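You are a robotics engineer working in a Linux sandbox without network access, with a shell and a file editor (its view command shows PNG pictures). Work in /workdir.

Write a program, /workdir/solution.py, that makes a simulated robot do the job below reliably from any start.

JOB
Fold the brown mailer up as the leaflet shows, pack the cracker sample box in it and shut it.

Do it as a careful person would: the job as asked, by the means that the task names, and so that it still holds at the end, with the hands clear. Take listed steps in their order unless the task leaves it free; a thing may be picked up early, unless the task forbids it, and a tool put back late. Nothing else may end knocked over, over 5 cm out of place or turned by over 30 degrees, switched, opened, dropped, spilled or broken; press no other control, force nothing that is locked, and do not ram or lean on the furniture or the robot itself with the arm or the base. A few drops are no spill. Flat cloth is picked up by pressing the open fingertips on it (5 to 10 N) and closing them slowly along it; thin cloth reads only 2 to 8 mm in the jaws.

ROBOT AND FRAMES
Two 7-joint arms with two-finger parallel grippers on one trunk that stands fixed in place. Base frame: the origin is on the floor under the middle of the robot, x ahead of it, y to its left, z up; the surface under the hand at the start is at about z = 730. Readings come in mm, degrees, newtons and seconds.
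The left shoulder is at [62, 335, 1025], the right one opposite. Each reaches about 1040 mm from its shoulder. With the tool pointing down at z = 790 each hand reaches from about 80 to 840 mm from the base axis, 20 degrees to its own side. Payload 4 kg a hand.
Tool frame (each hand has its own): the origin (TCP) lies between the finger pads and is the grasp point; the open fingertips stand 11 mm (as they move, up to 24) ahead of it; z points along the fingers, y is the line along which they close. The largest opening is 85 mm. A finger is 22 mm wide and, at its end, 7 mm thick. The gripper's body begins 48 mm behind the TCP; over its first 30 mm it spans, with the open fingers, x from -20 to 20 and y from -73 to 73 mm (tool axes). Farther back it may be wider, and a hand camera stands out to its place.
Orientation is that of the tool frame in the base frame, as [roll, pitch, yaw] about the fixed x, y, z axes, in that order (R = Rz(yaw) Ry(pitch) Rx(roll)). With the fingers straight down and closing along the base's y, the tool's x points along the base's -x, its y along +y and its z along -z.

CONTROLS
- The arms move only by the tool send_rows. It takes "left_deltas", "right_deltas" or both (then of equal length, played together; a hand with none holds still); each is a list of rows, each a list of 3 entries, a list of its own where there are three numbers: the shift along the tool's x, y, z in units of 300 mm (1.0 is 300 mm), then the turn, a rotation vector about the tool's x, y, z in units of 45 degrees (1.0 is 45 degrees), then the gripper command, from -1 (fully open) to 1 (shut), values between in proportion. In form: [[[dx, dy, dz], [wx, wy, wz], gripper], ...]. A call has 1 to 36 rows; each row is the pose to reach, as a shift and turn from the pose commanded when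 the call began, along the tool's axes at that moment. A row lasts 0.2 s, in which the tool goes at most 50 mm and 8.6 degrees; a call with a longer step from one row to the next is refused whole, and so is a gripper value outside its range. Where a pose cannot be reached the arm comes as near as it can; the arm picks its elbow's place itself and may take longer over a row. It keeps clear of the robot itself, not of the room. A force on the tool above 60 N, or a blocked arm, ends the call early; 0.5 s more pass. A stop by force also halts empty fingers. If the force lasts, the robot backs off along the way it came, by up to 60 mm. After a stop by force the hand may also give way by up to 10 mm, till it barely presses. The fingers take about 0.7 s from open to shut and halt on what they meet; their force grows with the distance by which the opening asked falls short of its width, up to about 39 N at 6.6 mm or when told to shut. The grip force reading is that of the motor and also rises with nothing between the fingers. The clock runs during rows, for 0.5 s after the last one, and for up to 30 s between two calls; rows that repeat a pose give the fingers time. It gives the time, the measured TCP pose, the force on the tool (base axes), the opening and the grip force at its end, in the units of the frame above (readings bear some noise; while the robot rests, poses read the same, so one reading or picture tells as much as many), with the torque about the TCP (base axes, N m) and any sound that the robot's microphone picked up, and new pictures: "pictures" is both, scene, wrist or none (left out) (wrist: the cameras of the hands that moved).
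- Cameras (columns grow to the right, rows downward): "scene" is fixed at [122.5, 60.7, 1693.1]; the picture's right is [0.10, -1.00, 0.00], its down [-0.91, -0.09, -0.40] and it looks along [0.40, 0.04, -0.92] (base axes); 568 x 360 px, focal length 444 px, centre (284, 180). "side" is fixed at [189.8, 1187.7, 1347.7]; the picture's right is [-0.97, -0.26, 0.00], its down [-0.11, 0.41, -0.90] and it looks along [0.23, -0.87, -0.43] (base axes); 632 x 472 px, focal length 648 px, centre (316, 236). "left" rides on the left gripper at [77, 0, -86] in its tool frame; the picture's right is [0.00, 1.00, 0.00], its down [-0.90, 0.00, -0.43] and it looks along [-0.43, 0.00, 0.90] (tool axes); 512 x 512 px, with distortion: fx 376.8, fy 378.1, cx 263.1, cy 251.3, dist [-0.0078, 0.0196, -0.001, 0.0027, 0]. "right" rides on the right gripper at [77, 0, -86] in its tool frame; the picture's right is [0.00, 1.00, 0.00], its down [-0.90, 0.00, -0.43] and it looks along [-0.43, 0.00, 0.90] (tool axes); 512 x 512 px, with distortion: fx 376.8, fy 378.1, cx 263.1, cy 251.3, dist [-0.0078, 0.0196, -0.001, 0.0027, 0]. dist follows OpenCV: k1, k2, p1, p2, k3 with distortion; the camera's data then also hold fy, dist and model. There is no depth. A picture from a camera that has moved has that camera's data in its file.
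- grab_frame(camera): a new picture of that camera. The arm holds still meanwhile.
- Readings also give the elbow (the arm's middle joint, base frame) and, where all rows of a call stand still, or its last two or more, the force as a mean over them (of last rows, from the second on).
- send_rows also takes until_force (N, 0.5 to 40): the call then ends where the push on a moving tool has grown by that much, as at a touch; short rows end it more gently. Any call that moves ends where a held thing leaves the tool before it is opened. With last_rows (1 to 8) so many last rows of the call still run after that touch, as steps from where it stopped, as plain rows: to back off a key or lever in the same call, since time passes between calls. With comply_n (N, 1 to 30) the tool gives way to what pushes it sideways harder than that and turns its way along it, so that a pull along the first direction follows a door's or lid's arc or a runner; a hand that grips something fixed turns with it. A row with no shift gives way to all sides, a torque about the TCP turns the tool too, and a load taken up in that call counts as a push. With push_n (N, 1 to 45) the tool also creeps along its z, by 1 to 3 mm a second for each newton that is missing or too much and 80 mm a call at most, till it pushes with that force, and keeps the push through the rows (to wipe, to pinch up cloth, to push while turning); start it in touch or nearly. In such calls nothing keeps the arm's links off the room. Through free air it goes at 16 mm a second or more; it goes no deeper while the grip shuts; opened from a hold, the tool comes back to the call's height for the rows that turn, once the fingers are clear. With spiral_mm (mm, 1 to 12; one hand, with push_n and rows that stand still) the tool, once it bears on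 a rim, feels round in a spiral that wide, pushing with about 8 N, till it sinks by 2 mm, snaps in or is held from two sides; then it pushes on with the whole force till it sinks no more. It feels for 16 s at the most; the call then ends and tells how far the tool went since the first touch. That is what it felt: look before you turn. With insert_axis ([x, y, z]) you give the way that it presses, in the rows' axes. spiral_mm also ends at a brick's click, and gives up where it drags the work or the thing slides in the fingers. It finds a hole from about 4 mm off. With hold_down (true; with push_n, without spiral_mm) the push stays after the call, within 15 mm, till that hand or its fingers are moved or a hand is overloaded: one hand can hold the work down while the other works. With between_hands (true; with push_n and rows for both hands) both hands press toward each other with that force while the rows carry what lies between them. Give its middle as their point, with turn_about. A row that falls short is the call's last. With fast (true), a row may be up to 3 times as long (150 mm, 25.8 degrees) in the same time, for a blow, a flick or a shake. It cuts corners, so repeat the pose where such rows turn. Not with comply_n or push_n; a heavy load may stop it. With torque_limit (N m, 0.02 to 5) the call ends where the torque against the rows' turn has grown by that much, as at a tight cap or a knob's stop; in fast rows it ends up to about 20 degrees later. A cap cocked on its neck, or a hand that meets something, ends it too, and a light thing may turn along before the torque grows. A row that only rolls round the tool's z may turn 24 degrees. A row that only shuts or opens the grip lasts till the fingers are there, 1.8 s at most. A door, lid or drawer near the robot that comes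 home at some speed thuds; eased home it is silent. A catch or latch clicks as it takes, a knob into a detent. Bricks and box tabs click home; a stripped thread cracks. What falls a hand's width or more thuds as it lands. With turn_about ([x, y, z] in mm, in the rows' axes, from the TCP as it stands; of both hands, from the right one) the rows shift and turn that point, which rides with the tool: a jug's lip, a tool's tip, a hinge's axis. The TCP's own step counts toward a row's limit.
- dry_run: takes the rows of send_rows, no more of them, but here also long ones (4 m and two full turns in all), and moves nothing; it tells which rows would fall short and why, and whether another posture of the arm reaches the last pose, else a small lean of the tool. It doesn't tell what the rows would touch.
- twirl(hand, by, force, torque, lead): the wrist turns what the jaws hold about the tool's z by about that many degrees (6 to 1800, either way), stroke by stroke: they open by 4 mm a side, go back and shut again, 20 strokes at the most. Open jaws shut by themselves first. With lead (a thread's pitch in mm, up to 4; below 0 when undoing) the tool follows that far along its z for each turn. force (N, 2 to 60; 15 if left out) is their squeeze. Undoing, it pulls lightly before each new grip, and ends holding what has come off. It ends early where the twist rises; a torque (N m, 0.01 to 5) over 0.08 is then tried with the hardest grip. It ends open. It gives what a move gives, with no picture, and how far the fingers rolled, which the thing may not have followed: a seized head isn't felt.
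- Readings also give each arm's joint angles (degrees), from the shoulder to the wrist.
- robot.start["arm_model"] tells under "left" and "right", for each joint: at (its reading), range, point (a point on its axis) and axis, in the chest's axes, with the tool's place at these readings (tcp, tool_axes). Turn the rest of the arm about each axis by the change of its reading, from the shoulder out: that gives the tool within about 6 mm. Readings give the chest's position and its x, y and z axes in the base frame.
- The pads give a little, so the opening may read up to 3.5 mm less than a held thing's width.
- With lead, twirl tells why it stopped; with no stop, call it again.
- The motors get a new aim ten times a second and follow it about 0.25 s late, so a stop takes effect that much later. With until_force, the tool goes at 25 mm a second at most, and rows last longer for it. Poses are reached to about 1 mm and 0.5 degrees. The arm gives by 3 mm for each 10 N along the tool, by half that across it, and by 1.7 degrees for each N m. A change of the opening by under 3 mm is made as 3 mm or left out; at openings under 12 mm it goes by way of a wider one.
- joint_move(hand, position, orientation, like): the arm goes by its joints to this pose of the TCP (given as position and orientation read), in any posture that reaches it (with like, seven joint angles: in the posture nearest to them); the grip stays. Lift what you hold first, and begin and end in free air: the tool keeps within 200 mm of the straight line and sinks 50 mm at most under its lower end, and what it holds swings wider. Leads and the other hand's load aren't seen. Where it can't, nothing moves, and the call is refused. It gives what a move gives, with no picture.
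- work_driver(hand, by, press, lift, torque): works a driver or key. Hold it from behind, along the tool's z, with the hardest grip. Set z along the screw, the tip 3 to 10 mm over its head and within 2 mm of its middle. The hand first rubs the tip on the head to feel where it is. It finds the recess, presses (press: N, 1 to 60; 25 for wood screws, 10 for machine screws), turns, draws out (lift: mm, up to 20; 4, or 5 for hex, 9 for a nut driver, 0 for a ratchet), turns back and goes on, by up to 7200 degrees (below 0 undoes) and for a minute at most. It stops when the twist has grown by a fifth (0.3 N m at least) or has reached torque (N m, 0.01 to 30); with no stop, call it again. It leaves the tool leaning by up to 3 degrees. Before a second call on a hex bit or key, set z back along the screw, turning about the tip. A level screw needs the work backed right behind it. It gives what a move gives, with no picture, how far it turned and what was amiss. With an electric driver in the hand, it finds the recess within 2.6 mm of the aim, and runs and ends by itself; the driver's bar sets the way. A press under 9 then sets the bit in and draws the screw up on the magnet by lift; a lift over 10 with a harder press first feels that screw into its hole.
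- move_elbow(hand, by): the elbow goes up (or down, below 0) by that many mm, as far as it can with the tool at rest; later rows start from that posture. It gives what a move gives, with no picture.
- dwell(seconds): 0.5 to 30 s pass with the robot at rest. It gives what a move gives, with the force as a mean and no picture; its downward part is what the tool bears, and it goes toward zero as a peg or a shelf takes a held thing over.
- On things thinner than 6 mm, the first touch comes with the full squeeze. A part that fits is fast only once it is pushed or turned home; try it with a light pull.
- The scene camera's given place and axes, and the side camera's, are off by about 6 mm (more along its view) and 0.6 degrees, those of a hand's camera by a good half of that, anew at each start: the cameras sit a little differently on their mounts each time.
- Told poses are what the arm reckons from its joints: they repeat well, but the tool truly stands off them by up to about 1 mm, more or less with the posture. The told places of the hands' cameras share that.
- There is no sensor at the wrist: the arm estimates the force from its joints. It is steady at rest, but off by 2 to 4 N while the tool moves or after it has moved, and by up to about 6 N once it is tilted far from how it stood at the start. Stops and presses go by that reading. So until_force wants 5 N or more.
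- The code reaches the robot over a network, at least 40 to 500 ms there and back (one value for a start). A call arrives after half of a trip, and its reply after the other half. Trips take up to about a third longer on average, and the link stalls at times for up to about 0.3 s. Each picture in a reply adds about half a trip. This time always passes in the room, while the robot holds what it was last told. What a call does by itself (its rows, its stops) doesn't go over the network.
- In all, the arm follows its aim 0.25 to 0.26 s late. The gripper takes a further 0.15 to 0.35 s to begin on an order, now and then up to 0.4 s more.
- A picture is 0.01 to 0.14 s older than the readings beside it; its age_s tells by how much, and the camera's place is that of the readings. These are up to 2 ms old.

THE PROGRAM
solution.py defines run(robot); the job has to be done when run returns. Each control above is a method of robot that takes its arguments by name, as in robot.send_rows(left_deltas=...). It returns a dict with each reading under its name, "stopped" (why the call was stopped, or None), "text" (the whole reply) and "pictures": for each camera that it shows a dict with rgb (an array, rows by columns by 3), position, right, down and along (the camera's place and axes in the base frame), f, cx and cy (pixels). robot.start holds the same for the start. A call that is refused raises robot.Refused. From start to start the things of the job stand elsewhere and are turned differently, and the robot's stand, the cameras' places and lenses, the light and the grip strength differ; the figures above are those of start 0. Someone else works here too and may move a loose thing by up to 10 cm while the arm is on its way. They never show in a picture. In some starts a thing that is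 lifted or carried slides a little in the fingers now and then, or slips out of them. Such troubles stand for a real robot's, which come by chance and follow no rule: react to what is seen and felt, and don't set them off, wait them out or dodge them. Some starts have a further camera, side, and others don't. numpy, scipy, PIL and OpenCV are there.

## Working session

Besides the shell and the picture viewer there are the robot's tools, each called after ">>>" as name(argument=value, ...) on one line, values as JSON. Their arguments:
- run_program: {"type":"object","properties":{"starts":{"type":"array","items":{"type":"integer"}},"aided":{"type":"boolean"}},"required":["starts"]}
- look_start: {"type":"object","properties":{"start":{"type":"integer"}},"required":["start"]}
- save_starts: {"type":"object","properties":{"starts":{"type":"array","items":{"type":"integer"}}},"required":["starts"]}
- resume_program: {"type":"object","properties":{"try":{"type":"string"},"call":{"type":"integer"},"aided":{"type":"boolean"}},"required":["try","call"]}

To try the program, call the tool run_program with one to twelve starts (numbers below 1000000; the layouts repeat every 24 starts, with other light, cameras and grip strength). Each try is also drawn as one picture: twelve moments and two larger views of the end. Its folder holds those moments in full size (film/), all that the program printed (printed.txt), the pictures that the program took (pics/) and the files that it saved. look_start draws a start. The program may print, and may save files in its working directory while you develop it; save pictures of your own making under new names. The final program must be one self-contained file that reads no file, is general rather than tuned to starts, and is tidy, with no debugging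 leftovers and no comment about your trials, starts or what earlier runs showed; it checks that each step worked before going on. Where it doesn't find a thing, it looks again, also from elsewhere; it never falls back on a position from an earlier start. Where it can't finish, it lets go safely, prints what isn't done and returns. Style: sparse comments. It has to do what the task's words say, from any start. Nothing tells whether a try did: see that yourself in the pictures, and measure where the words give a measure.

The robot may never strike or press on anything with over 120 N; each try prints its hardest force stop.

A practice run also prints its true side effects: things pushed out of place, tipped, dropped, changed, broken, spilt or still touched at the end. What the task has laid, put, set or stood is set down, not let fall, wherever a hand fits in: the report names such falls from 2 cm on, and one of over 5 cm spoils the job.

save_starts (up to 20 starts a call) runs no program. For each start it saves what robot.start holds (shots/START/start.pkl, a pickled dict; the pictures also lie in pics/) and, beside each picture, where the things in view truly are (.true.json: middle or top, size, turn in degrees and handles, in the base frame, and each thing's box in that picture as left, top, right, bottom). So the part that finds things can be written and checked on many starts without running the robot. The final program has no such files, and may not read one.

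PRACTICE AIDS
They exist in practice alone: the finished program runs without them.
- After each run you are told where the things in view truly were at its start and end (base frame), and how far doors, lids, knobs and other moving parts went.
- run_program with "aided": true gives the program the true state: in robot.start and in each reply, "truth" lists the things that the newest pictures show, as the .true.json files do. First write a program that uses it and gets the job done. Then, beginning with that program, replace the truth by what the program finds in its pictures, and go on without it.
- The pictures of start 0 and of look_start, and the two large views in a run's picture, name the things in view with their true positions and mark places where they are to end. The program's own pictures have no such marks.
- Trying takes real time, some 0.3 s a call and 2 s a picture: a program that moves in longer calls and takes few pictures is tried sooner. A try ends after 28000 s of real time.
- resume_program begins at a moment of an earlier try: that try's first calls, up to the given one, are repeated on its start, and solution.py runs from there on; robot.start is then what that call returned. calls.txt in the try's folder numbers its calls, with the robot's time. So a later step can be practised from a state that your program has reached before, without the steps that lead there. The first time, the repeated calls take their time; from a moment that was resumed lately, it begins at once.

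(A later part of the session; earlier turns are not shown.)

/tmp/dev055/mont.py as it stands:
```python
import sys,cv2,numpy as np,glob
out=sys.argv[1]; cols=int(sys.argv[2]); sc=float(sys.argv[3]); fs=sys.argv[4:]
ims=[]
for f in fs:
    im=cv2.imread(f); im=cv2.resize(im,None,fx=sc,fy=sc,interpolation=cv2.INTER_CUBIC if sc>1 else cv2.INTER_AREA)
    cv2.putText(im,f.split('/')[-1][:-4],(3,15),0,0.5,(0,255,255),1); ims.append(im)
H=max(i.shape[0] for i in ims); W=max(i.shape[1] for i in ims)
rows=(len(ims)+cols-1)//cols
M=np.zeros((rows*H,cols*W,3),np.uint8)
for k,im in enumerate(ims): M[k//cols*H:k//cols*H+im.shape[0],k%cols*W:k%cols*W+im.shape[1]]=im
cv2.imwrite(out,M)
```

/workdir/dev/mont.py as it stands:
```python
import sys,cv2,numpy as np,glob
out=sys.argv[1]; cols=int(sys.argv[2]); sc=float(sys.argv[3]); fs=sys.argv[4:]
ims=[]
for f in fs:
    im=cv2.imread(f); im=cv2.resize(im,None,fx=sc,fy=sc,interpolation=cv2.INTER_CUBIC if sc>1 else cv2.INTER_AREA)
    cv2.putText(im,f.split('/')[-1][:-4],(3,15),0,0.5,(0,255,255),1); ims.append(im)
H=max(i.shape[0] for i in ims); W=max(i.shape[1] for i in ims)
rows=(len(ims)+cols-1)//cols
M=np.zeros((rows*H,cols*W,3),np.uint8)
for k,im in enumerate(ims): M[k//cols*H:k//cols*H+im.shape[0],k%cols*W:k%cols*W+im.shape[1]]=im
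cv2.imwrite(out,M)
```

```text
truly, at the start (base frame, mm): brown mailer middle [586.0, 89.0, 731.0], turned -131.0 degrees; cracker sample box middle [509.0, -197.0, 744.0], turned -123.0 degrees; brown mailer inside top [589.0, 86.0, 733.0], turned -131.0 degrees; brown mailer right back ear middle [572.0, -61.0, 731.0], turned to 0.0 degrees (shut 90.0, open 0.0); brown mailer right inner wall middle [466.0, -51.0, 731.0], turned to 0.0 degrees (shut 90.0, open 0.0); brown mailer right wall top middle [485.0, -29.0, 731.0], turned to 0.0 degrees (shut 90.0, open 0.0); brown mailer right lid wing middle [650.0, -107.0, 731.0], turned to 0.0 degrees (shut 90.0, open 0.0); brown mailer right outer wall middle [504.0, -6.0, 731.0], turned to 0.0 degrees (shut 90.0, open 0.0); brown mailer left front ear middle [600.0, 238.0, 731.0], turned to -0.0 degrees (shut 90.0, open 0.0); brown mailer front wall middle [520.0, 146.0, 731.0], turned to 0.0 degrees (shut 90.0, open 0.0); brown mailer right front ear middle [441.0, 53.0, 731.0], turned to -0.0 degrees (shut 90.0, open 0.0); brown mailer back wall middle [653.0, 31.0, 731.0], turned to -0.0 degrees (shut 90.0, open 0.0); brown mailer lid middle [718.0, -26.0, 731.0], turned to -0.0 degrees (shut 90.0, open 0.0); brown mailer left outer wall middle [668.0, 183.0, 731.0], turned to 0.0 degrees (shut 90.0, open 0.0); brown mailer left wall top middle [687.0, 206.0, 731.0], turned to 0.0 degrees (shut 90.0, open 0.0); brown mailer tuck flap middle [781.0, -80.0, 731.0], turned to -0.0 degrees (shut 90.0, open 0.0)
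truly, at the end (base frame, mm): brown mailer middle [491.0, -57.0, 731.0], turned 50.0 degrees; cracker sample box middle [482.0, -68.0, 747.0], turned 50.0 degrees; brown mailer inside top [487.0, -54.0, 733.0], turned 50.0 degrees; brown mailer left wall top middle [429.0, -130.0, 785.0], turned to 78.8 degrees (shut 90.0, open 0.0); brown mailer left front ear middle [456.0, -152.0, 757.0], turned to 89.5 degrees (shut 90.0, open 0.0); brown mailer left lid wing middle [437.0, -122.0, 763.0], turned to 98.3 degrees (shut 90.0, open 0.0); brown mailer left inner wall middle [432.0, -127.0, 760.0], turned to 100.3 degrees (shut 90.0, open 0.0); brown mailer left outer wall middle [427.0, -132.0, 758.0], turned to 89.6 degrees (shut 90.0, open 0.0); brown mailer right wall top middle [552.0, 16.0, 785.0], turned to 82.5 degrees (shut 90.0, open 0.0); brown mailer lid middle [490.0, -57.0, 782.0], turned to 90.9 degrees (shut 90.0, open 0.0); brown mailer left back ear middle [404.0, -108.0, 756.0], turned to 89.6 degrees (shut 90.0, open 0.0); brown mailer right back ear middle [526.0, 38.0, 756.0], turned to 89.6 degrees (shut 90.0, open 0.0); brown mailer front wall middle [538.0, -97.0, 758.0], turned to 89.1 degrees (shut 90.0, open 0.0); brown mailer tuck flap middle [536.0, -95.0, 757.0], turned to 88.7 degrees (shut 90.0, open 0.0); brown mailer right lid wing middle [546.0, 8.0, 763.0], turned to 95.3 degrees (shut 90.0, open 0.0); brown mailer back wall middle [444.0, -18.0, 758.0], turned to 91.3 degrees (shut 90.0, open 0.0)
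truly, parts that move: brown mailer right back ear turns from 90 (shut) to 0 (open) degrees: 0 at the start, -50.9 to 143.5 on the way, 89.6 at the end; brown mailer right inner wall turns from 90 (shut) to 0 (open) degrees: 0 at the start, 0 to 131.5 on the way, 96.6 at the end; brown mailer right wall top turns from 90 (shut) to 0 (open) degrees: 0 at the start, 0 to 84.2 on the way, 82.5 at the end; brown mailer right lid wing turns from 90 (shut) to 0 (open) degrees: 0 at the start, -0.2 to 165.1 on the way, 95.3 at the end; brown mailer right outer wall turns from 90 (shut) to 0 (open) degrees: 0 at the start, 0 to 90.5 on the way, 89.5 at the end; brown mailer left front ear turns from 90 (shut) to 0 (open) degrees: -0 at the start, -33.1 to 150.7 on the way, 89.5 at the end; brown mailer front wall turns from 90 (shut) to 0 (open) degrees: 0 at the start, 0 to 148.1 on the way, 89.1 at the end; brown mailer right front ear turns from 90 (shut) to 0 (open) degrees: -0 at the start, -33.1 to 149.4 on the way, 89.5 at the end
The cracker box is packed and the mailer is shut.

start 2039: the program ran to its end; ended at 1003 s after 498 calls; force stops 0; side effects: none; picture: runs/074_start2039/film.png
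truly, at the start (base frame, mm): brown mailer middle [574.0, 232.0, 731.0], turned -123.0 degrees; cracker sample box middle [613.0, -67.0, 744.0], turned -31.0 degrees; brown mailer inside top [578.0, 230.0, 733.0], turned -123.0 degrees; brown mailer left front ear middle [569.0, 382.0, 731.0], turned to -0.0 degrees (shut 90.0, open 0.0); brown mailer left inner wall middle [675.0, 386.0, 731.0], turned to 0.0 degrees (shut 90.0, open 0.0); brown mailer left wall top middle [659.0, 362.0, 731.0], turned to 0.0 degrees (shut 90.0, open 0.0); brown mailer left outer wall middle [643.0, 337.0, 731.0], turned to 0.0 degrees (shut 90.0, open 0.0); brown mailer front wall middle [501.0, 280.0, 731.0], turned to 0.0 degrees (shut 90.0, open 0.0); brown mailer left back ear middle [714.0, 287.0, 731.0], turned to 0.0 degrees (shut 90.0, open 0.0); brown mailer back wall middle [648.0, 184.0, 731.0], turned to -0.0 degrees (shut 90.0, open 0.0); brown mailer right front ear middle [435.0, 178.0, 731.0], turned to -0.0 degrees (shut 90.0, open 0.0); brown mailer left lid wing middle [780.0, 225.0, 731.0], turned to 0.0 degrees (shut 90.0, open 0.0)
truly, at the end (base frame, mm): brown mailer middle [491.0, 62.0, 731.0], turned 130.0 degrees; cracker sample box middle [504.0, 51.0, 747.0], turned 132.0 degrees; brown mailer inside top [488.0, 59.0, 733.0], turned 130.0 degrees; brown mailer right wall top middle [430.0, 135.0, 785.0], turned to 78.5 degrees (shut 90.0, open 0.0); brown mailer right front ear middle [457.0, 157.0, 757.0], turned to 89.5 degrees (shut 90.0, open 0.0); brown mailer right lid wing middle [438.0, 127.0, 763.0], turned to 97.9 degrees (shut 90.0, open 0.0); brown mailer right inner wall middle [433.0, 132.0, 760.0], turned to 100.6 degrees (shut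 90.0, open 0.0); brown mailer right outer wall middle [428.0, 138.0, 758.0], turned to 89.6 degrees (shut 90.0, open 0.0); brown mailer left wall top middle [552.0, -11.0, 785.0], turned to 78.5 degrees (shut 90.0, open 0.0); brown mailer lid middle [491.0, 62.0, 782.0], turned to 90.8 degrees (shut 90.0, open 0.0); brown mailer right back ear middle [404.0, 113.0, 756.0], turned to 89.6 degrees (shut 90.0, open 0.0); brown mailer left back ear middle [526.0, -33.0, 756.0], turned to 89.6 degrees (shut 90.0, open 0.0); brown mailer front wall middle [539.0, 102.0, 758.0], turned to 89.0 degrees (shut 90.0, open 0.0); brown mailer tuck flap middle [536.0, 100.0, 757.0], turned to 88.7 degrees (shut 90.0, open 0.0); brown mailer left lid wing middle [547.0, -3.0, 763.0], turned to 93.2 degrees (shut 90.0, open 0.0); brown mailer left inner wall middle [550.0, -8.0, 760.0], turned to 100.5 degrees (shut 90.0, open 0.0)
truly, parts that move: brown mailer left front ear turns from 90 (shut) to 0 (open) degrees: -0 at the start, -53 to 149.5 on the way, 89.5 at the end; brown mailer left inner wall turns from 90 (shut) to 0 (open) degrees: 0 at the start, 0 to 140.8 on the way, 100.5 at the end; brown mailer left wall top turns from 90 (shut) to 0 (open) degrees: 0 at the start, 0 to 80.3 on the way, 78.5 at the end; brown mailer left outer wall turns from 90 (shut) to 0 (open) degrees: 0 at the start, 0 to 90.6 on the way, 89.6 at the end; brown mailer front wall turns from 90 (shut) to 0 (open) degrees: 0 at the start, 0 to 153.1 on the way, 89 at the end; brown mailer left back ear turns from 90 (shut) to 0 (open) degrees: 0 at the start, -62 to 144 on the way, 89.6 at the end; brown mailer back wall turns from 90 (shut) to 0 (open) degrees: -0 at the start, -0 to 156.1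 on the way, 91.4 at the end; brown mailer right front ear turns from 90 (shut) to 0 (open) degrees: -0 at the start, -53 to 154.3 on the way, 89.5 at the end
The cracker box is packed and the mailer is shut.

start 2055: the program ran to its end; ended at 973 s after 484 calls; force stops 0; side effects: none; picture: runs/074_start2055/film.png
truly, at the start (base frame, mm): brown mailer middle [547.0, 81.0, 731.0], turned -85.0 degrees; cracker sample box middle [507.0, -204.0, 744.0], turned -116.0 degrees; brown mailer inside top [551.0, 82.0, 733.0], turned -85.0 degrees; brown mailer left wall top middle [532.0, 235.0, 731.0], turned to 0.0 degrees (shut 90.0, open 0.0); brown mailer left outer wall middle [535.0, 206.0, 731.0], turned to 0.0 degrees (shut 90.0, open 0.0); brown mailer left inner wall middle [529.0, 265.0, 731.0], turned to 0.0 degrees (shut 90.0, open 0.0); brown mailer left front ear middle [449.0, 195.0, 731.0], turned to -0.0 degrees (shut 90.0, open 0.0); brown mailer right inner wall middle [565.0, -102.0, 731.0], turned to 0.0 degrees (shut 90.0, open 0.0); brown mailer left back ear middle [622.0, 211.0, 731.0], turned to 0.0 degrees (shut 90.0, open 0.0); brown mailer right wall top middle [562.0, -73.0, 731.0], turned to 0.0 degrees (shut 90.0, open 0.0); brown mailer front wall middle [460.0, 73.0, 731.0], turned to 0.0 degrees (shut 90.0, open 0.0); brown mailer right front ear middle [472.0, -48.0, 731.0], turned to -0.0 degrees (shut 90.0, open 0.0); brown mailer right outer wall middle [559.0, -43.0, 731.0], turned to 0.0 degrees (shut 90.0, open 0.0); brown mailer back wall middle [635.0, 90.0, 731.0], turned to -0.0 degrees (shut 90.0, open 0.0); brown mailer left lid wing middle [712.0, 204.0, 731.0], turned to 0.0 degrees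 (shut 90.0, open 0.0); mailer leaflet middle [808.0, -210.0, 863.0], turned -139.0 degrees
truly, at the end (base frame, mm): brown mailer middle [490.0, -31.0, 731.0], turned 51.0 degrees; cracker sample box middle [484.0, -39.0, 747.0], turned 52.0 degrees; brown mailer inside top [486.0, -28.0, 733.0], turned 51.0 degrees; brown mailer left wall top middle [429.0, -104.0, 785.0], turned to 79.3 degrees (shut 90.0, open 0.0); brown mailer left front ear middle [456.0, -126.0, 757.0], turned to 89.5 degrees (shut 90.0, open 0.0); brown mailer left lid wing middle [435.0, -98.0, 763.0], turned to 92.3 degrees (shut 90.0, open 0.0); brown mailer left inner wall middle [431.0, -101.0, 760.0], turned to 99.8 degrees (shut 90.0, open 0.0); brown mailer left outer wall middle [427.0, -107.0, 758.0], turned to 89.6 degrees (shut 90.0, open 0.0); brown mailer right wall top middle [550.0, 43.0, 785.0], turned to 79.1 degrees (shut 90.0, open 0.0); brown mailer lid middle [489.0, -31.0, 782.0], turned to 90.9 degrees (shut 90.0, open 0.0); brown mailer left back ear middle [403.0, -83.0, 756.0], turned to 89.6 degrees (shut 90.0, open 0.0); brown mailer right back ear middle [524.0, 64.0, 756.0], turned to 89.6 degrees (shut 90.0, open 0.0); brown mailer right lid wing middle [545.0, 35.0, 763.0], turned to 92.8 degrees (shut 90.0, open 0.0); brown mailer front wall middle [537.0, -70.0, 758.0], turned to 89.1 degrees (shut 90.0, open 0.0); brown mailer tuck flap middle [535.0, -68.0, 757.0], turned to 88.7 degrees (shut 90.0, open 0.0); brown mailer right inner wall middle [548.0, 40.0, 760.0], turned to 100.0 degrees (shut 90.0, open 0.0)
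truly, parts that move: brown mailer left wall top turns from 90 (shut) to 0 (open) degrees: 0 at the start, 0 to 81.1 on the way, 79.3 at the end; brown mailer left outer wall turns from 90 (shut) to 0 (open) degrees: 0 at the start, 0 to 90.6 on the way, 89.6 at the end; brown mailer left inner wall turns from 90 (shut) to 0 (open) degrees: 0 at the start, 0 to 140 on the way, 99.8 at the end; brown mailer left front ear turns from 90 (shut) to 0 (open) degrees: -0 at the start, -68 to 153.2 on the way, 89.5 at the end; brown mailer right inner wall turns from 90 (shut) to 0 (open) degrees: 0 at the start, 0 to 135.7 on the way, 100 at the end; brown mailer left back ear turns from 90 (shut) to 0 (open) degrees: 0 at the start, -59.8 to 144.4 on the way, 89.6 at the end; brown mailer right wall top turns from 90 (shut) to 0 (open) degrees: 0 at the start, 0 to 80.9 on the way, 79.1 at the end; brown mailer front wall turns from 90 (shut) to 0 (open) degrees: 0 at the start, 0 to 157.7 on the way, 89.1 at the end
The cracker box is packed and the mailer is shut.

start 2064: the program ran to its end; ended at 969 s after 507 calls; force stops 0; side effects: none; picture: runs/074_start2064/film.png
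truly, at the start (base frame, mm): brown mailer middle [466.0, 148.0, 731.0], turned 38.0 degrees; cracker sample box middle [438.0, -148.0, 744.0], turned 147.0 degrees; brown mailer inside top [464.0, 151.0, 733.0], turned 38.0 degrees; brown mailer right back ear middle [509.0, 292.0, 731.0], turned to 0.0 degrees (shut 90.0, open 0.0); brown mailer right lid wing middle [441.0, 353.0, 731.0], turned to 0.0 degrees (shut 90.0, open 0.0); brown mailer right wall top middle [588.0, 244.0, 731.0], turned to 0.0 degrees (shut 90.0, open 0.0); brown mailer right inner wall middle [611.0, 262.0, 731.0], turned to 0.0 degrees (shut 90.0, open 0.0); brown mailer right outer wall middle [565.0, 225.0, 731.0], turned to 0.0 degrees (shut 90.0, open 0.0); brown mailer left front ear middle [424.0, 5.0, 731.0], turned to -0.0 degrees (shut 90.0, open 0.0); brown mailer back wall middle [412.0, 218.0, 731.0], turned to -0.0 degrees (shut 90.0, open 0.0); brown mailer lid middle [358.0, 285.0, 731.0], turned to -0.0 degrees (shut 90.0, open 0.0); brown mailer right front ear middle [616.0, 155.0, 731.0], turned to -0.0 degrees (shut 90.0, open 0.0); mailer leaflet middle [805.0, -49.0, 863.0], turned -116.0 degrees; brown mailer front wall middle [520.0, 79.0, 731.0], turned to 0.0 degrees (shut 90.0, open 0.0); brown mailer tuck flap middle [307.0, 351.0, 731.0], turned to -0.0 degrees (shut 90.0, open 0.0); brown mailer left wall top middle [344.0, 53.0, 731.0], turned to 0.0 degrees (shut 90.0, open 0.0)
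truly, at the end (base frame, mm): brown mailer middle [489.0, 63.0, 731.0], turned 130.0 degrees; cracker sample box middle [480.0, 76.0, 747.0], turned -48.0 degrees; brown mailer inside top [486.0, 60.0, 733.0], turned 130.0 degrees; brown mailer right wall top middle [428.0, 136.0, 785.0], turned to 79.5 degrees (shut 90.0, open 0.0); brown mailer right front ear middle [455.0, 158.0, 757.0], turned to 89.5 degrees (shut 90.0, open 0.0); brown mailer right lid wing middle [435.0, 129.0, 763.0], turned to 94.2 degrees (shut 90.0, open 0.0); brown mailer right inner wall middle [431.0, 133.0, 760.0], turned to 99.6 degrees (shut 90.0, open 0.0); brown mailer right outer wall middle [426.0, 138.0, 758.0], turned to 89.6 degrees (shut 90.0, open 0.0); brown mailer left wall top middle [551.0, -10.0, 785.0], turned to 78.5 degrees (shut 90.0, open 0.0); brown mailer lid middle [489.0, 63.0, 782.0], turned to 90.9 degrees (shut 90.0, open 0.0); brown mailer right back ear middle [402.0, 114.0, 756.0], turned to 89.6 degrees (shut 90.0, open 0.0); brown mailer left back ear middle [525.0, -32.0, 756.0], turned to 89.6 degrees (shut 90.0, open 0.0); brown mailer front wall middle [537.0, 103.0, 758.0], turned to 89.1 degrees (shut 90.0, open 0.0); brown mailer tuck flap middle [535.0, 101.0, 757.0], turned to 88.7 degrees (shut 90.0, open 0.0); brown mailer left lid wing middle [545.0, -2.0, 763.0], turned to 94.5 degrees (shut 90.0, open 0.0); brown mailer left inner wall middle [548.0, -7.0, 760.0], turned to 100.6 degrees (shut 90.0, open 0.0)
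truly, parts that move: brown mailer right back ear turns from 90 (shut) to 0 (open) degrees: 0 at the start, -61.3 to 145.1 on the way, 89.6 at the end; brown mailer right lid wing turns from 90 (shut) to 0 (open) degrees: 0 at the start, 0 to 163 on the way, 94.2 at the end; brown mailer right wall top turns from 90 (shut) to 0 (open) degrees: 0 at the start, 0 to 81.3 on the way, 79.5 at the end; brown mailer right inner wall turns from 90 (shut) to 0 (open) degrees: 0 at the start, 0 to 137.4 on the way, 99.6 at the end; brown mailer right outer wall turns from 90 (shut) to 0 (open) degrees: 0 at the start, 0 to 90.5 on the way, 89.6 at the end; brown mailer left front ear turns from 90 (shut) to 0 (open) degrees: -0 at the start, -52.7 to 149.8 on the way, 89.5 at the end; brown mailer back wall turns from 90 (shut) to 0 (open) degrees: -0 at the start, -0 to 155.7 on the way, 91.3 at the end; brown mailer lid turns from 90 (shut) to 0 (open) degrees: -0 at the start, -66.4 to 90.9 on the way, 90.9 at the end
The cracker box is packed and the mailer is shut.

start 2078: the program ran to its end; ended at 937 s after 482 calls; force stops 0; side effects: none; picture: runs/074_start2078/film.png
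truly, at the start (base frame, mm): brown mailer middle [611.0, 295.0, 731.0], turned -131.0 degrees; cracker sample box middle [519.0, -44.0, 744.0], turned 177.0 degrees; brown mailer inside top [614.0, 292.0, 733.0], turned -131.0 degrees; brown mailer left front ear middle [627.0, 444.0, 731.0], turned to -0.0 degrees (shut 90.0, open 0.0); brown mailer front wall middle [545.0, 353.0, 731.0], turned to 0.0 degrees (shut 90.0, open 0.0); brown mailer right inner wall middle [490.0, 157.0, 731.0], turned to 0.0 degrees (shut 90.0, open 0.0); brown mailer left outer wall middle [694.0, 389.0, 731.0], turned to 0.0 degrees (shut 90.0, open 0.0); brown mailer left wall top middle [713.0, 411.0, 731.0], turned to 0.0 degrees (shut 90.0, open 0.0); brown mailer left inner wall middle [733.0, 433.0, 731.0], turned to 0.0 degrees (shut 90.0, open 0.0); brown mailer right wall top middle [509.0, 179.0, 731.0], turned to 0.0 degrees (shut 90.0, open 0.0); brown mailer right back ear middle [596.0, 146.0, 731.0], turned to 0.0 degrees (shut 90.0, open 0.0); brown mailer right outer wall middle [529.0, 201.0, 731.0], turned to 0.0 degrees (shut 90.0, open 0.0); brown mailer right lid wing middle [673.0, 99.0, 731.0], turned to 0.0 degrees (shut 90.0, open 0.0); brown mailer right front ear middle [465.0, 260.0, 731.0], turned to -0.0 degrees (shut 90.0, open 0.0); brown mailer left back ear middle [757.0, 329.0, 731.0], turned to 0.0 degrees (shut 90.0, open 0.0); brown mailer back wall middle [677.0, 237.0, 731.0], turned to -0.0 degrees (shut 90.0, open 0.0)
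truly, at the end (base frame, mm): brown mailer middle [521.0, 152.0, 731.0], turned 140.0 degrees; cracker sample box middle [512.0, 163.0, 747.0], turned -39.0 degrees; brown mailer inside top [518.0, 149.0, 733.0], turned 140.0 degrees; brown mailer right wall top middle [448.0, 213.0, 785.0], turned to 79.2 degrees (shut 90.0, open 0.0); brown mailer right front ear middle [470.0, 240.0, 757.0], turned to 89.5 degrees (shut 90.0, open 0.0); brown mailer right lid wing middle [456.0, 207.0, 763.0], turned to 96.0 degrees (shut 90.0, open 0.0); brown mailer right inner wall middle [451.0, 211.0, 760.0], turned to 99.9 degrees (shut 90.0, open 0.0); brown mailer right outer wall middle [445.0, 215.0, 758.0], turned to 89.6 degrees (shut 90.0, open 0.0); brown mailer lid middle [521.0, 152.0, 782.0], turned to 90.8 degrees (shut 90.0, open 0.0); brown mailer right back ear middle [426.0, 187.0, 756.0], turned to 89.6 degrees (shut 90.0, open 0.0); brown mailer left wall top middle [594.0, 91.0, 785.0], turned to 79.0 degrees (shut 90.0, open 0.0); brown mailer front wall middle [561.0, 200.0, 758.0], turned to 89.0 degrees (shut 90.0, open 0.0); brown mailer tuck flap middle [559.0, 197.0, 757.0], turned to 88.7 degrees (shut 90.0, open 0.0); brown mailer back wall middle [482.0, 105.0, 758.0], turned to 91.4 degrees (shut 90.0, open 0.0); brown mailer left back ear middle [573.0, 65.0, 756.0], turned to 89.6 degrees (shut 90.0, open 0.0); brown mailer left lid wing middle [587.0, 98.0, 763.0], turned to 94.8 degrees (shut 90.0, open 0.0)
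truly, parts that move: brown mailer left front ear turns from 90 (shut) to 0 (open) degrees: -0 at the start, -53.3 to 154.6 on the way, 89.5 at the end; brown mailer front wall turns from 90 (shut) to 0 (open) degrees: 0 at the start, 0 to 153.1 on the way, 89 at the end; brown mailer right inner wall turns from 90 (shut) to 0 (open) degrees: 0 at the start, 0 to 131.2 on the way, 99.9 at the end; brown mailer left outer wall turns from 90 (shut) to 0 (open) degrees: 0 at the start, 0 to 90.6 on the way, 89.6 at the end; brown mailer left wall top turns from 90 (shut) to 0 (open) degrees: 0 at the start, 0 to 80.7 on the way, 79 at the end; brown mailer left inner wall turns from 90 (shut) to 0 (open) degrees: 0 at the start, 0 to 140.5 on the way, 100.1 at the end; brown mailer right wall top turns from 90 (shut) to 0 (open) degrees: 0 at the start, 0 to 81 on the way, 79.2 at the end; brown mailer right back ear turns from 90 (shut) to 0 (open) degrees: 0 at the start, -45.9 to 143.4 on the way, 89.6 at the end
The cracker box is packed and the mailer is shut.

start 2091: the program ran to its end; ended at 953 s after 438 calls; force stops 0; side effects: none; picture: runs/074_start2091/film.png
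truly, at the start (base frame, mm): brown mailer middle [573.0, 223.0, 731.0], turned 6.0 degrees; cracker sample box middle [415.0, 1.0, 744.0], turned -88.0 degrees; brown mailer inside top [572.0, 227.0, 733.0], turned 6.0 degrees; brown mailer left lid wing middle [447.0, 387.0, 731.0], turned to 0.0 degrees (shut 90.0, open 0.0); brown mailer lid middle [553.0, 397.0, 731.0], turned to -0.0 degrees (shut 90.0, open 0.0); brown mailer back wall middle [563.0, 311.0, 731.0], turned to -0.0 degrees (shut 90.0, open 0.0); brown mailer left back ear middle [442.0, 296.0, 731.0], turned to 0.0 degrees (shut 90.0, open 0.0); brown mailer tuck flap middle [544.0, 479.0, 731.0], turned to 0.0 degrees (shut 90.0, open 0.0); brown mailer right lid wing middle [659.0, 411.0, 731.0], turned to 0.0 degrees (shut 90.0, open 0.0); brown mailer left outer wall middle [448.0, 209.0, 731.0], turned to 0.0 degrees (shut 90.0, open 0.0); brown mailer left wall top middle [419.0, 206.0, 731.0], turned to 0.0 degrees (shut 90.0, open 0.0); brown mailer right back ear middle [684.0, 323.0, 731.0], turned to 0.0 degrees (shut 90.0, open 0.0); brown mailer left inner wall middle [390.0, 203.0, 731.0], turned to 0.0 degrees (shut 90.0, open 0.0); brown mailer left front ear middle [461.0, 124.0, 731.0], turned to -0.0 degrees (shut 90.0, open 0.0); brown mailer right outer wall middle [697.0, 237.0, 731.0], turned to 0.0 degrees (shut 90.0, open 0.0); brown mailer front wall middle [582.0, 136.0, 731.0], turned to 0.0 degrees (shut 90.0, open 0.0)
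truly, at the end (base frame, mm): brown mailer middle [490.0, 64.0, 731.0], turned 130.0 degrees; cracker sample box middle [504.0, 51.0, 747.0], turned 130.0 degrees; brown mailer inside top [487.0, 62.0, 733.0], turned 130.0 degrees; brown mailer right wall top middle [429.0, 138.0, 785.0], turned to 81.2 degrees (shut 90.0, open 0.0); brown mailer right front ear middle [456.0, 160.0, 757.0], turned to 89.5 degrees (shut 90.0, open 0.0); brown mailer right lid wing middle [436.0, 130.0, 763.0], turned to 96.8 degrees (shut 90.0, open 0.0); brown mailer right outer wall middle [427.0, 140.0, 758.0], turned to 89.5 degrees (shut 90.0, open 0.0); brown mailer right inner wall middle [431.0, 135.0, 759.0], turned to 97.9 degrees (shut 90.0, open 0.0); brown mailer left wall top middle [550.0, -9.0, 785.0], turned to 78.7 degrees (shut 90.0, open 0.0); brown mailer lid middle [490.0, 64.0, 782.0], turned to 90.8 degrees (shut 90.0, open 0.0); brown mailer right back ear middle [403.0, 116.0, 756.0], turned to 89.6 degrees (shut 90.0, open 0.0); brown mailer left back ear middle [524.0, -30.0, 756.0], turned to 89.6 degrees (shut 90.0, open 0.0); brown mailer front wall middle [537.0, 104.0, 758.0], turned to 89.1 degrees (shut 90.0, open 0.0); brown mailer tuck flap middle [535.0, 102.0, 757.0], turned to 88.7 degrees (shut 90.0, open 0.0); brown mailer left lid wing middle [545.0, -1.0, 763.0], turned to 94.0 degrees (shut 90.0, open 0.0); brown mailer left inner wall middle [548.0, -6.0, 760.0], turned to 100.4 degrees (shut 90.0, open 0.0)
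truly, parts that move: brown mailer left lid wing turns from 90 (shut) to 0 (open) degrees: 0 at the start, -0.5 to 162.6 on the way, 94 at the end; brown mailer lid turns from 90 (shut) to 0 (open) degrees: -0 at the start, -58.8 to 90.8 on the way, 90.8 at the end; brown mailer back wall turns from 90 (shut) to 0 (open) degrees: -0 at the start, -0 to 150.7 on the way, 91.4 at the end; brown mailer left back ear turns from 90 (shut) to 0 (open) degrees: 0 at the start, -43.2 to 143 on the way, 89.6 at the end; brown mailer tuck flap turns from 90 (shut) to 0 (open) degrees: 0 at the start, -9.1 to 142 on the way, 88.7 at the end; brown mailer right lid wing turns from 90 (shut) to 0 (open) degrees: 0 at the start, -0.8 to 167.8 on the way, 96.8 at the end; brown mailer left outer wall turns from 90 (shut) to 0 (open) degrees: 0 at the start, 0 to 90.6 on the way, 89.6 at the end; brown mailer left wall top turns from 90 (shut) to 0 (open) degrees: 0 at the start, 0 to 80.5 on the way, 78.7 at the end
The cracker box is packed and the mailer is shut.

start 2099: the program ran to its end; ended at 1084 s after 507 calls; force stops 0; side effects: none; picture: runs/074_start2099/film.png
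truly, at the start (base frame, mm): brown mailer middle [604.0, 284.0, 731.0], turned -70.0 degrees; cracker sample box middle [431.0, 45.0, 744.0], turned 157.0 degrees; brown mailer inside top [607.0, 286.0, 733.0], turned -70.0 degrees; brown mailer left inner wall middle [540.0, 457.0, 731.0], turned to 0.0 degrees (shut 90.0, open 0.0); brown mailer left wall top middle [550.0, 430.0, 731.0], turned to 0.0 degrees (shut 90.0, open 0.0); brown mailer left outer wall middle [560.0, 402.0, 731.0], turned to 0.0 degrees (shut 90.0, open 0.0); brown mailer left front ear middle [480.0, 369.0, 731.0], turned to -0.0 degrees (shut 90.0, open 0.0); brown mailer left back ear middle [643.0, 429.0, 731.0], turned to 0.0 degrees (shut 90.0, open 0.0); brown mailer right front ear middle [564.0, 140.0, 731.0], turned to -0.0 degrees (shut 90.0, open 0.0); brown mailer left lid wing middle [732.0, 445.0, 731.0], turned to 0.0 degrees (shut 90.0, open 0.0); brown mailer front wall middle [521.0, 254.0, 731.0], turned to 0.0 degrees (shut 90.0, open 0.0); brown mailer right wall top middle [657.0, 139.0, 731.0], turned to 0.0 degrees (shut 90.0, open 0.0); brown mailer right inner wall middle [667.0, 112.0, 731.0], turned to 0.0 degrees (shut 90.0, open 0.0); brown mailer right outer wall middle [647.0, 167.0, 731.0], turned to 0.0 degrees (shut 90.0, open 0.0); brown mailer back wall middle [686.0, 315.0, 731.0], turned to -0.0 degrees (shut 90.0, open 0.0); brown mailer lid middle [767.0, 345.0, 731.0], turned to -0.0 degrees (shut 90.0, open 0.0)
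truly, at the end (base frame, mm): brown mailer middle [521.0, 150.0, 731.0], turned 140.0 degrees; cracker sample box middle [511.0, 161.0, 747.0], turned -40.0 degrees; brown mailer inside top [518.0, 147.0, 733.0], turned 140.0 degrees; brown mailer right wall top middle [448.0, 212.0, 785.0], turned to 78.5 degrees (shut 90.0, open 0.0); brown mailer right front ear middle [470.0, 238.0, 757.0], turned to 89.5 degrees (shut 90.0, open 0.0); brown mailer right lid wing middle [455.0, 207.0, 763.0], turned to 91.5 degrees (shut 90.0, open 0.0); brown mailer right inner wall middle [451.0, 209.0, 760.0], turned to 100.6 degrees (shut 90.0, open 0.0); brown mailer right outer wall middle [445.0, 214.0, 758.0], turned to 89.6 degrees (shut 90.0, open 0.0); brown mailer lid middle [521.0, 150.0, 782.0], turned to 90.8 degrees (shut 90.0, open 0.0); brown mailer right back ear middle [426.0, 186.0, 756.0], turned to 89.6 degrees (shut 90.0, open 0.0); brown mailer front wall middle [561.0, 198.0, 758.0], turned to 89.0 degrees (shut 90.0, open 0.0); brown mailer left wall top middle [594.0, 89.0, 785.0], turned to 79.2 degrees (shut 90.0, open 0.0); brown mailer tuck flap middle [559.0, 195.0, 757.0], turned to 88.7 degrees (shut 90.0, open 0.0); brown mailer left back ear middle [572.0, 63.0, 756.0], turned to 89.6 degrees (shut 90.0, open 0.0); brown mailer back wall middle [482.0, 104.0, 758.0], turned to 91.4 degrees (shut 90.0, open 0.0); brown mailer left lid wing middle [587.0, 96.0, 763.0], turned to 94.2 degrees (shut 90.0, open 0.0)
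truly, parts that move: brown mailer left inner wall turns from 90 (shut) to 0 (open) degrees: 0 at the start, 0 to 140.8 on the way, 99.9 at the end; brown mailer left wall top turns from 90 (shut) to 0 (open) degrees: 0 at the start, 0 to 81 on the way, 79.2 at the end; brown mailer left outer wall turns from 90 (shut) to 0 (open) degrees: 0 at the start, 0 to 90.6 on the way, 89.6 at the end; brown mailer left front ear turns from 90 (shut) to 0 (open) degrees: -0 at the start, -54.1 to 153 on the way, 89.5 at the end; brown mailer left back ear turns from 90 (shut) to 0 (open) degrees: 0 at the start, -51.4 to 142.3 on the way, 89.6 at the end; brown mailer right front ear turns from 90 (shut) to 0 (open) degrees: -0 at the start, -54.1 to 150.9 on the way, 89.5 at the end; brown mailer left lid wing turns from 90 (shut) to 0 (open) degrees: 0 at the start, 0 to 162.6 on the way, 94.2 at the end; brown mailer front wall turns from 90 (shut) to 0 (open) degrees: 0 at the start, 0 to 153.4 on the way, 89 at the end
The cracker box is packed and the mailer is shut.
```

```bash
cd /workdir && cmp solution.py runs/074_start2099/solution.py && echo "same file as run" && python3 dev/mont.py /tmp/m.png 4 0.6 $(for d in runs/074_start*; do ls $d/film/11_*; done)
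```

```text
same file as run
```

View /tmp/m.png

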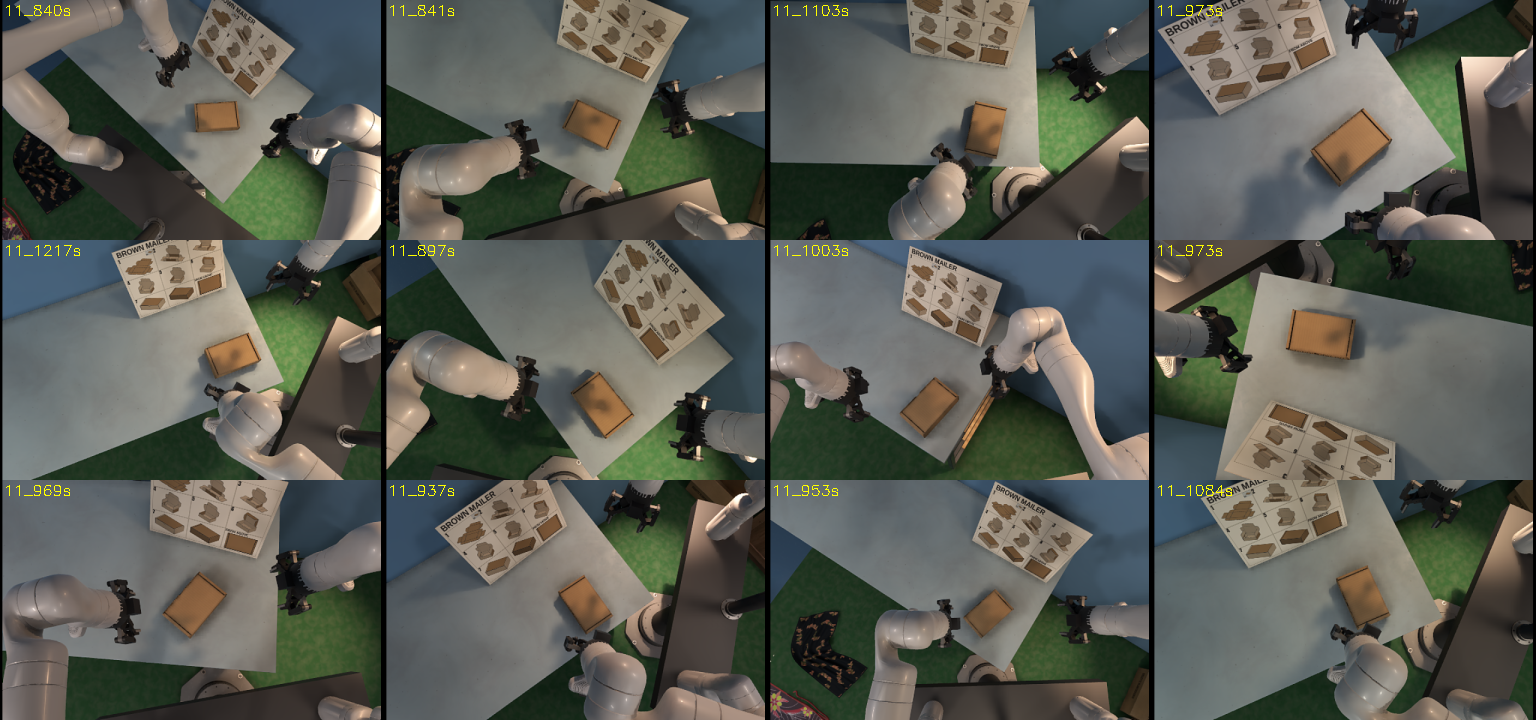

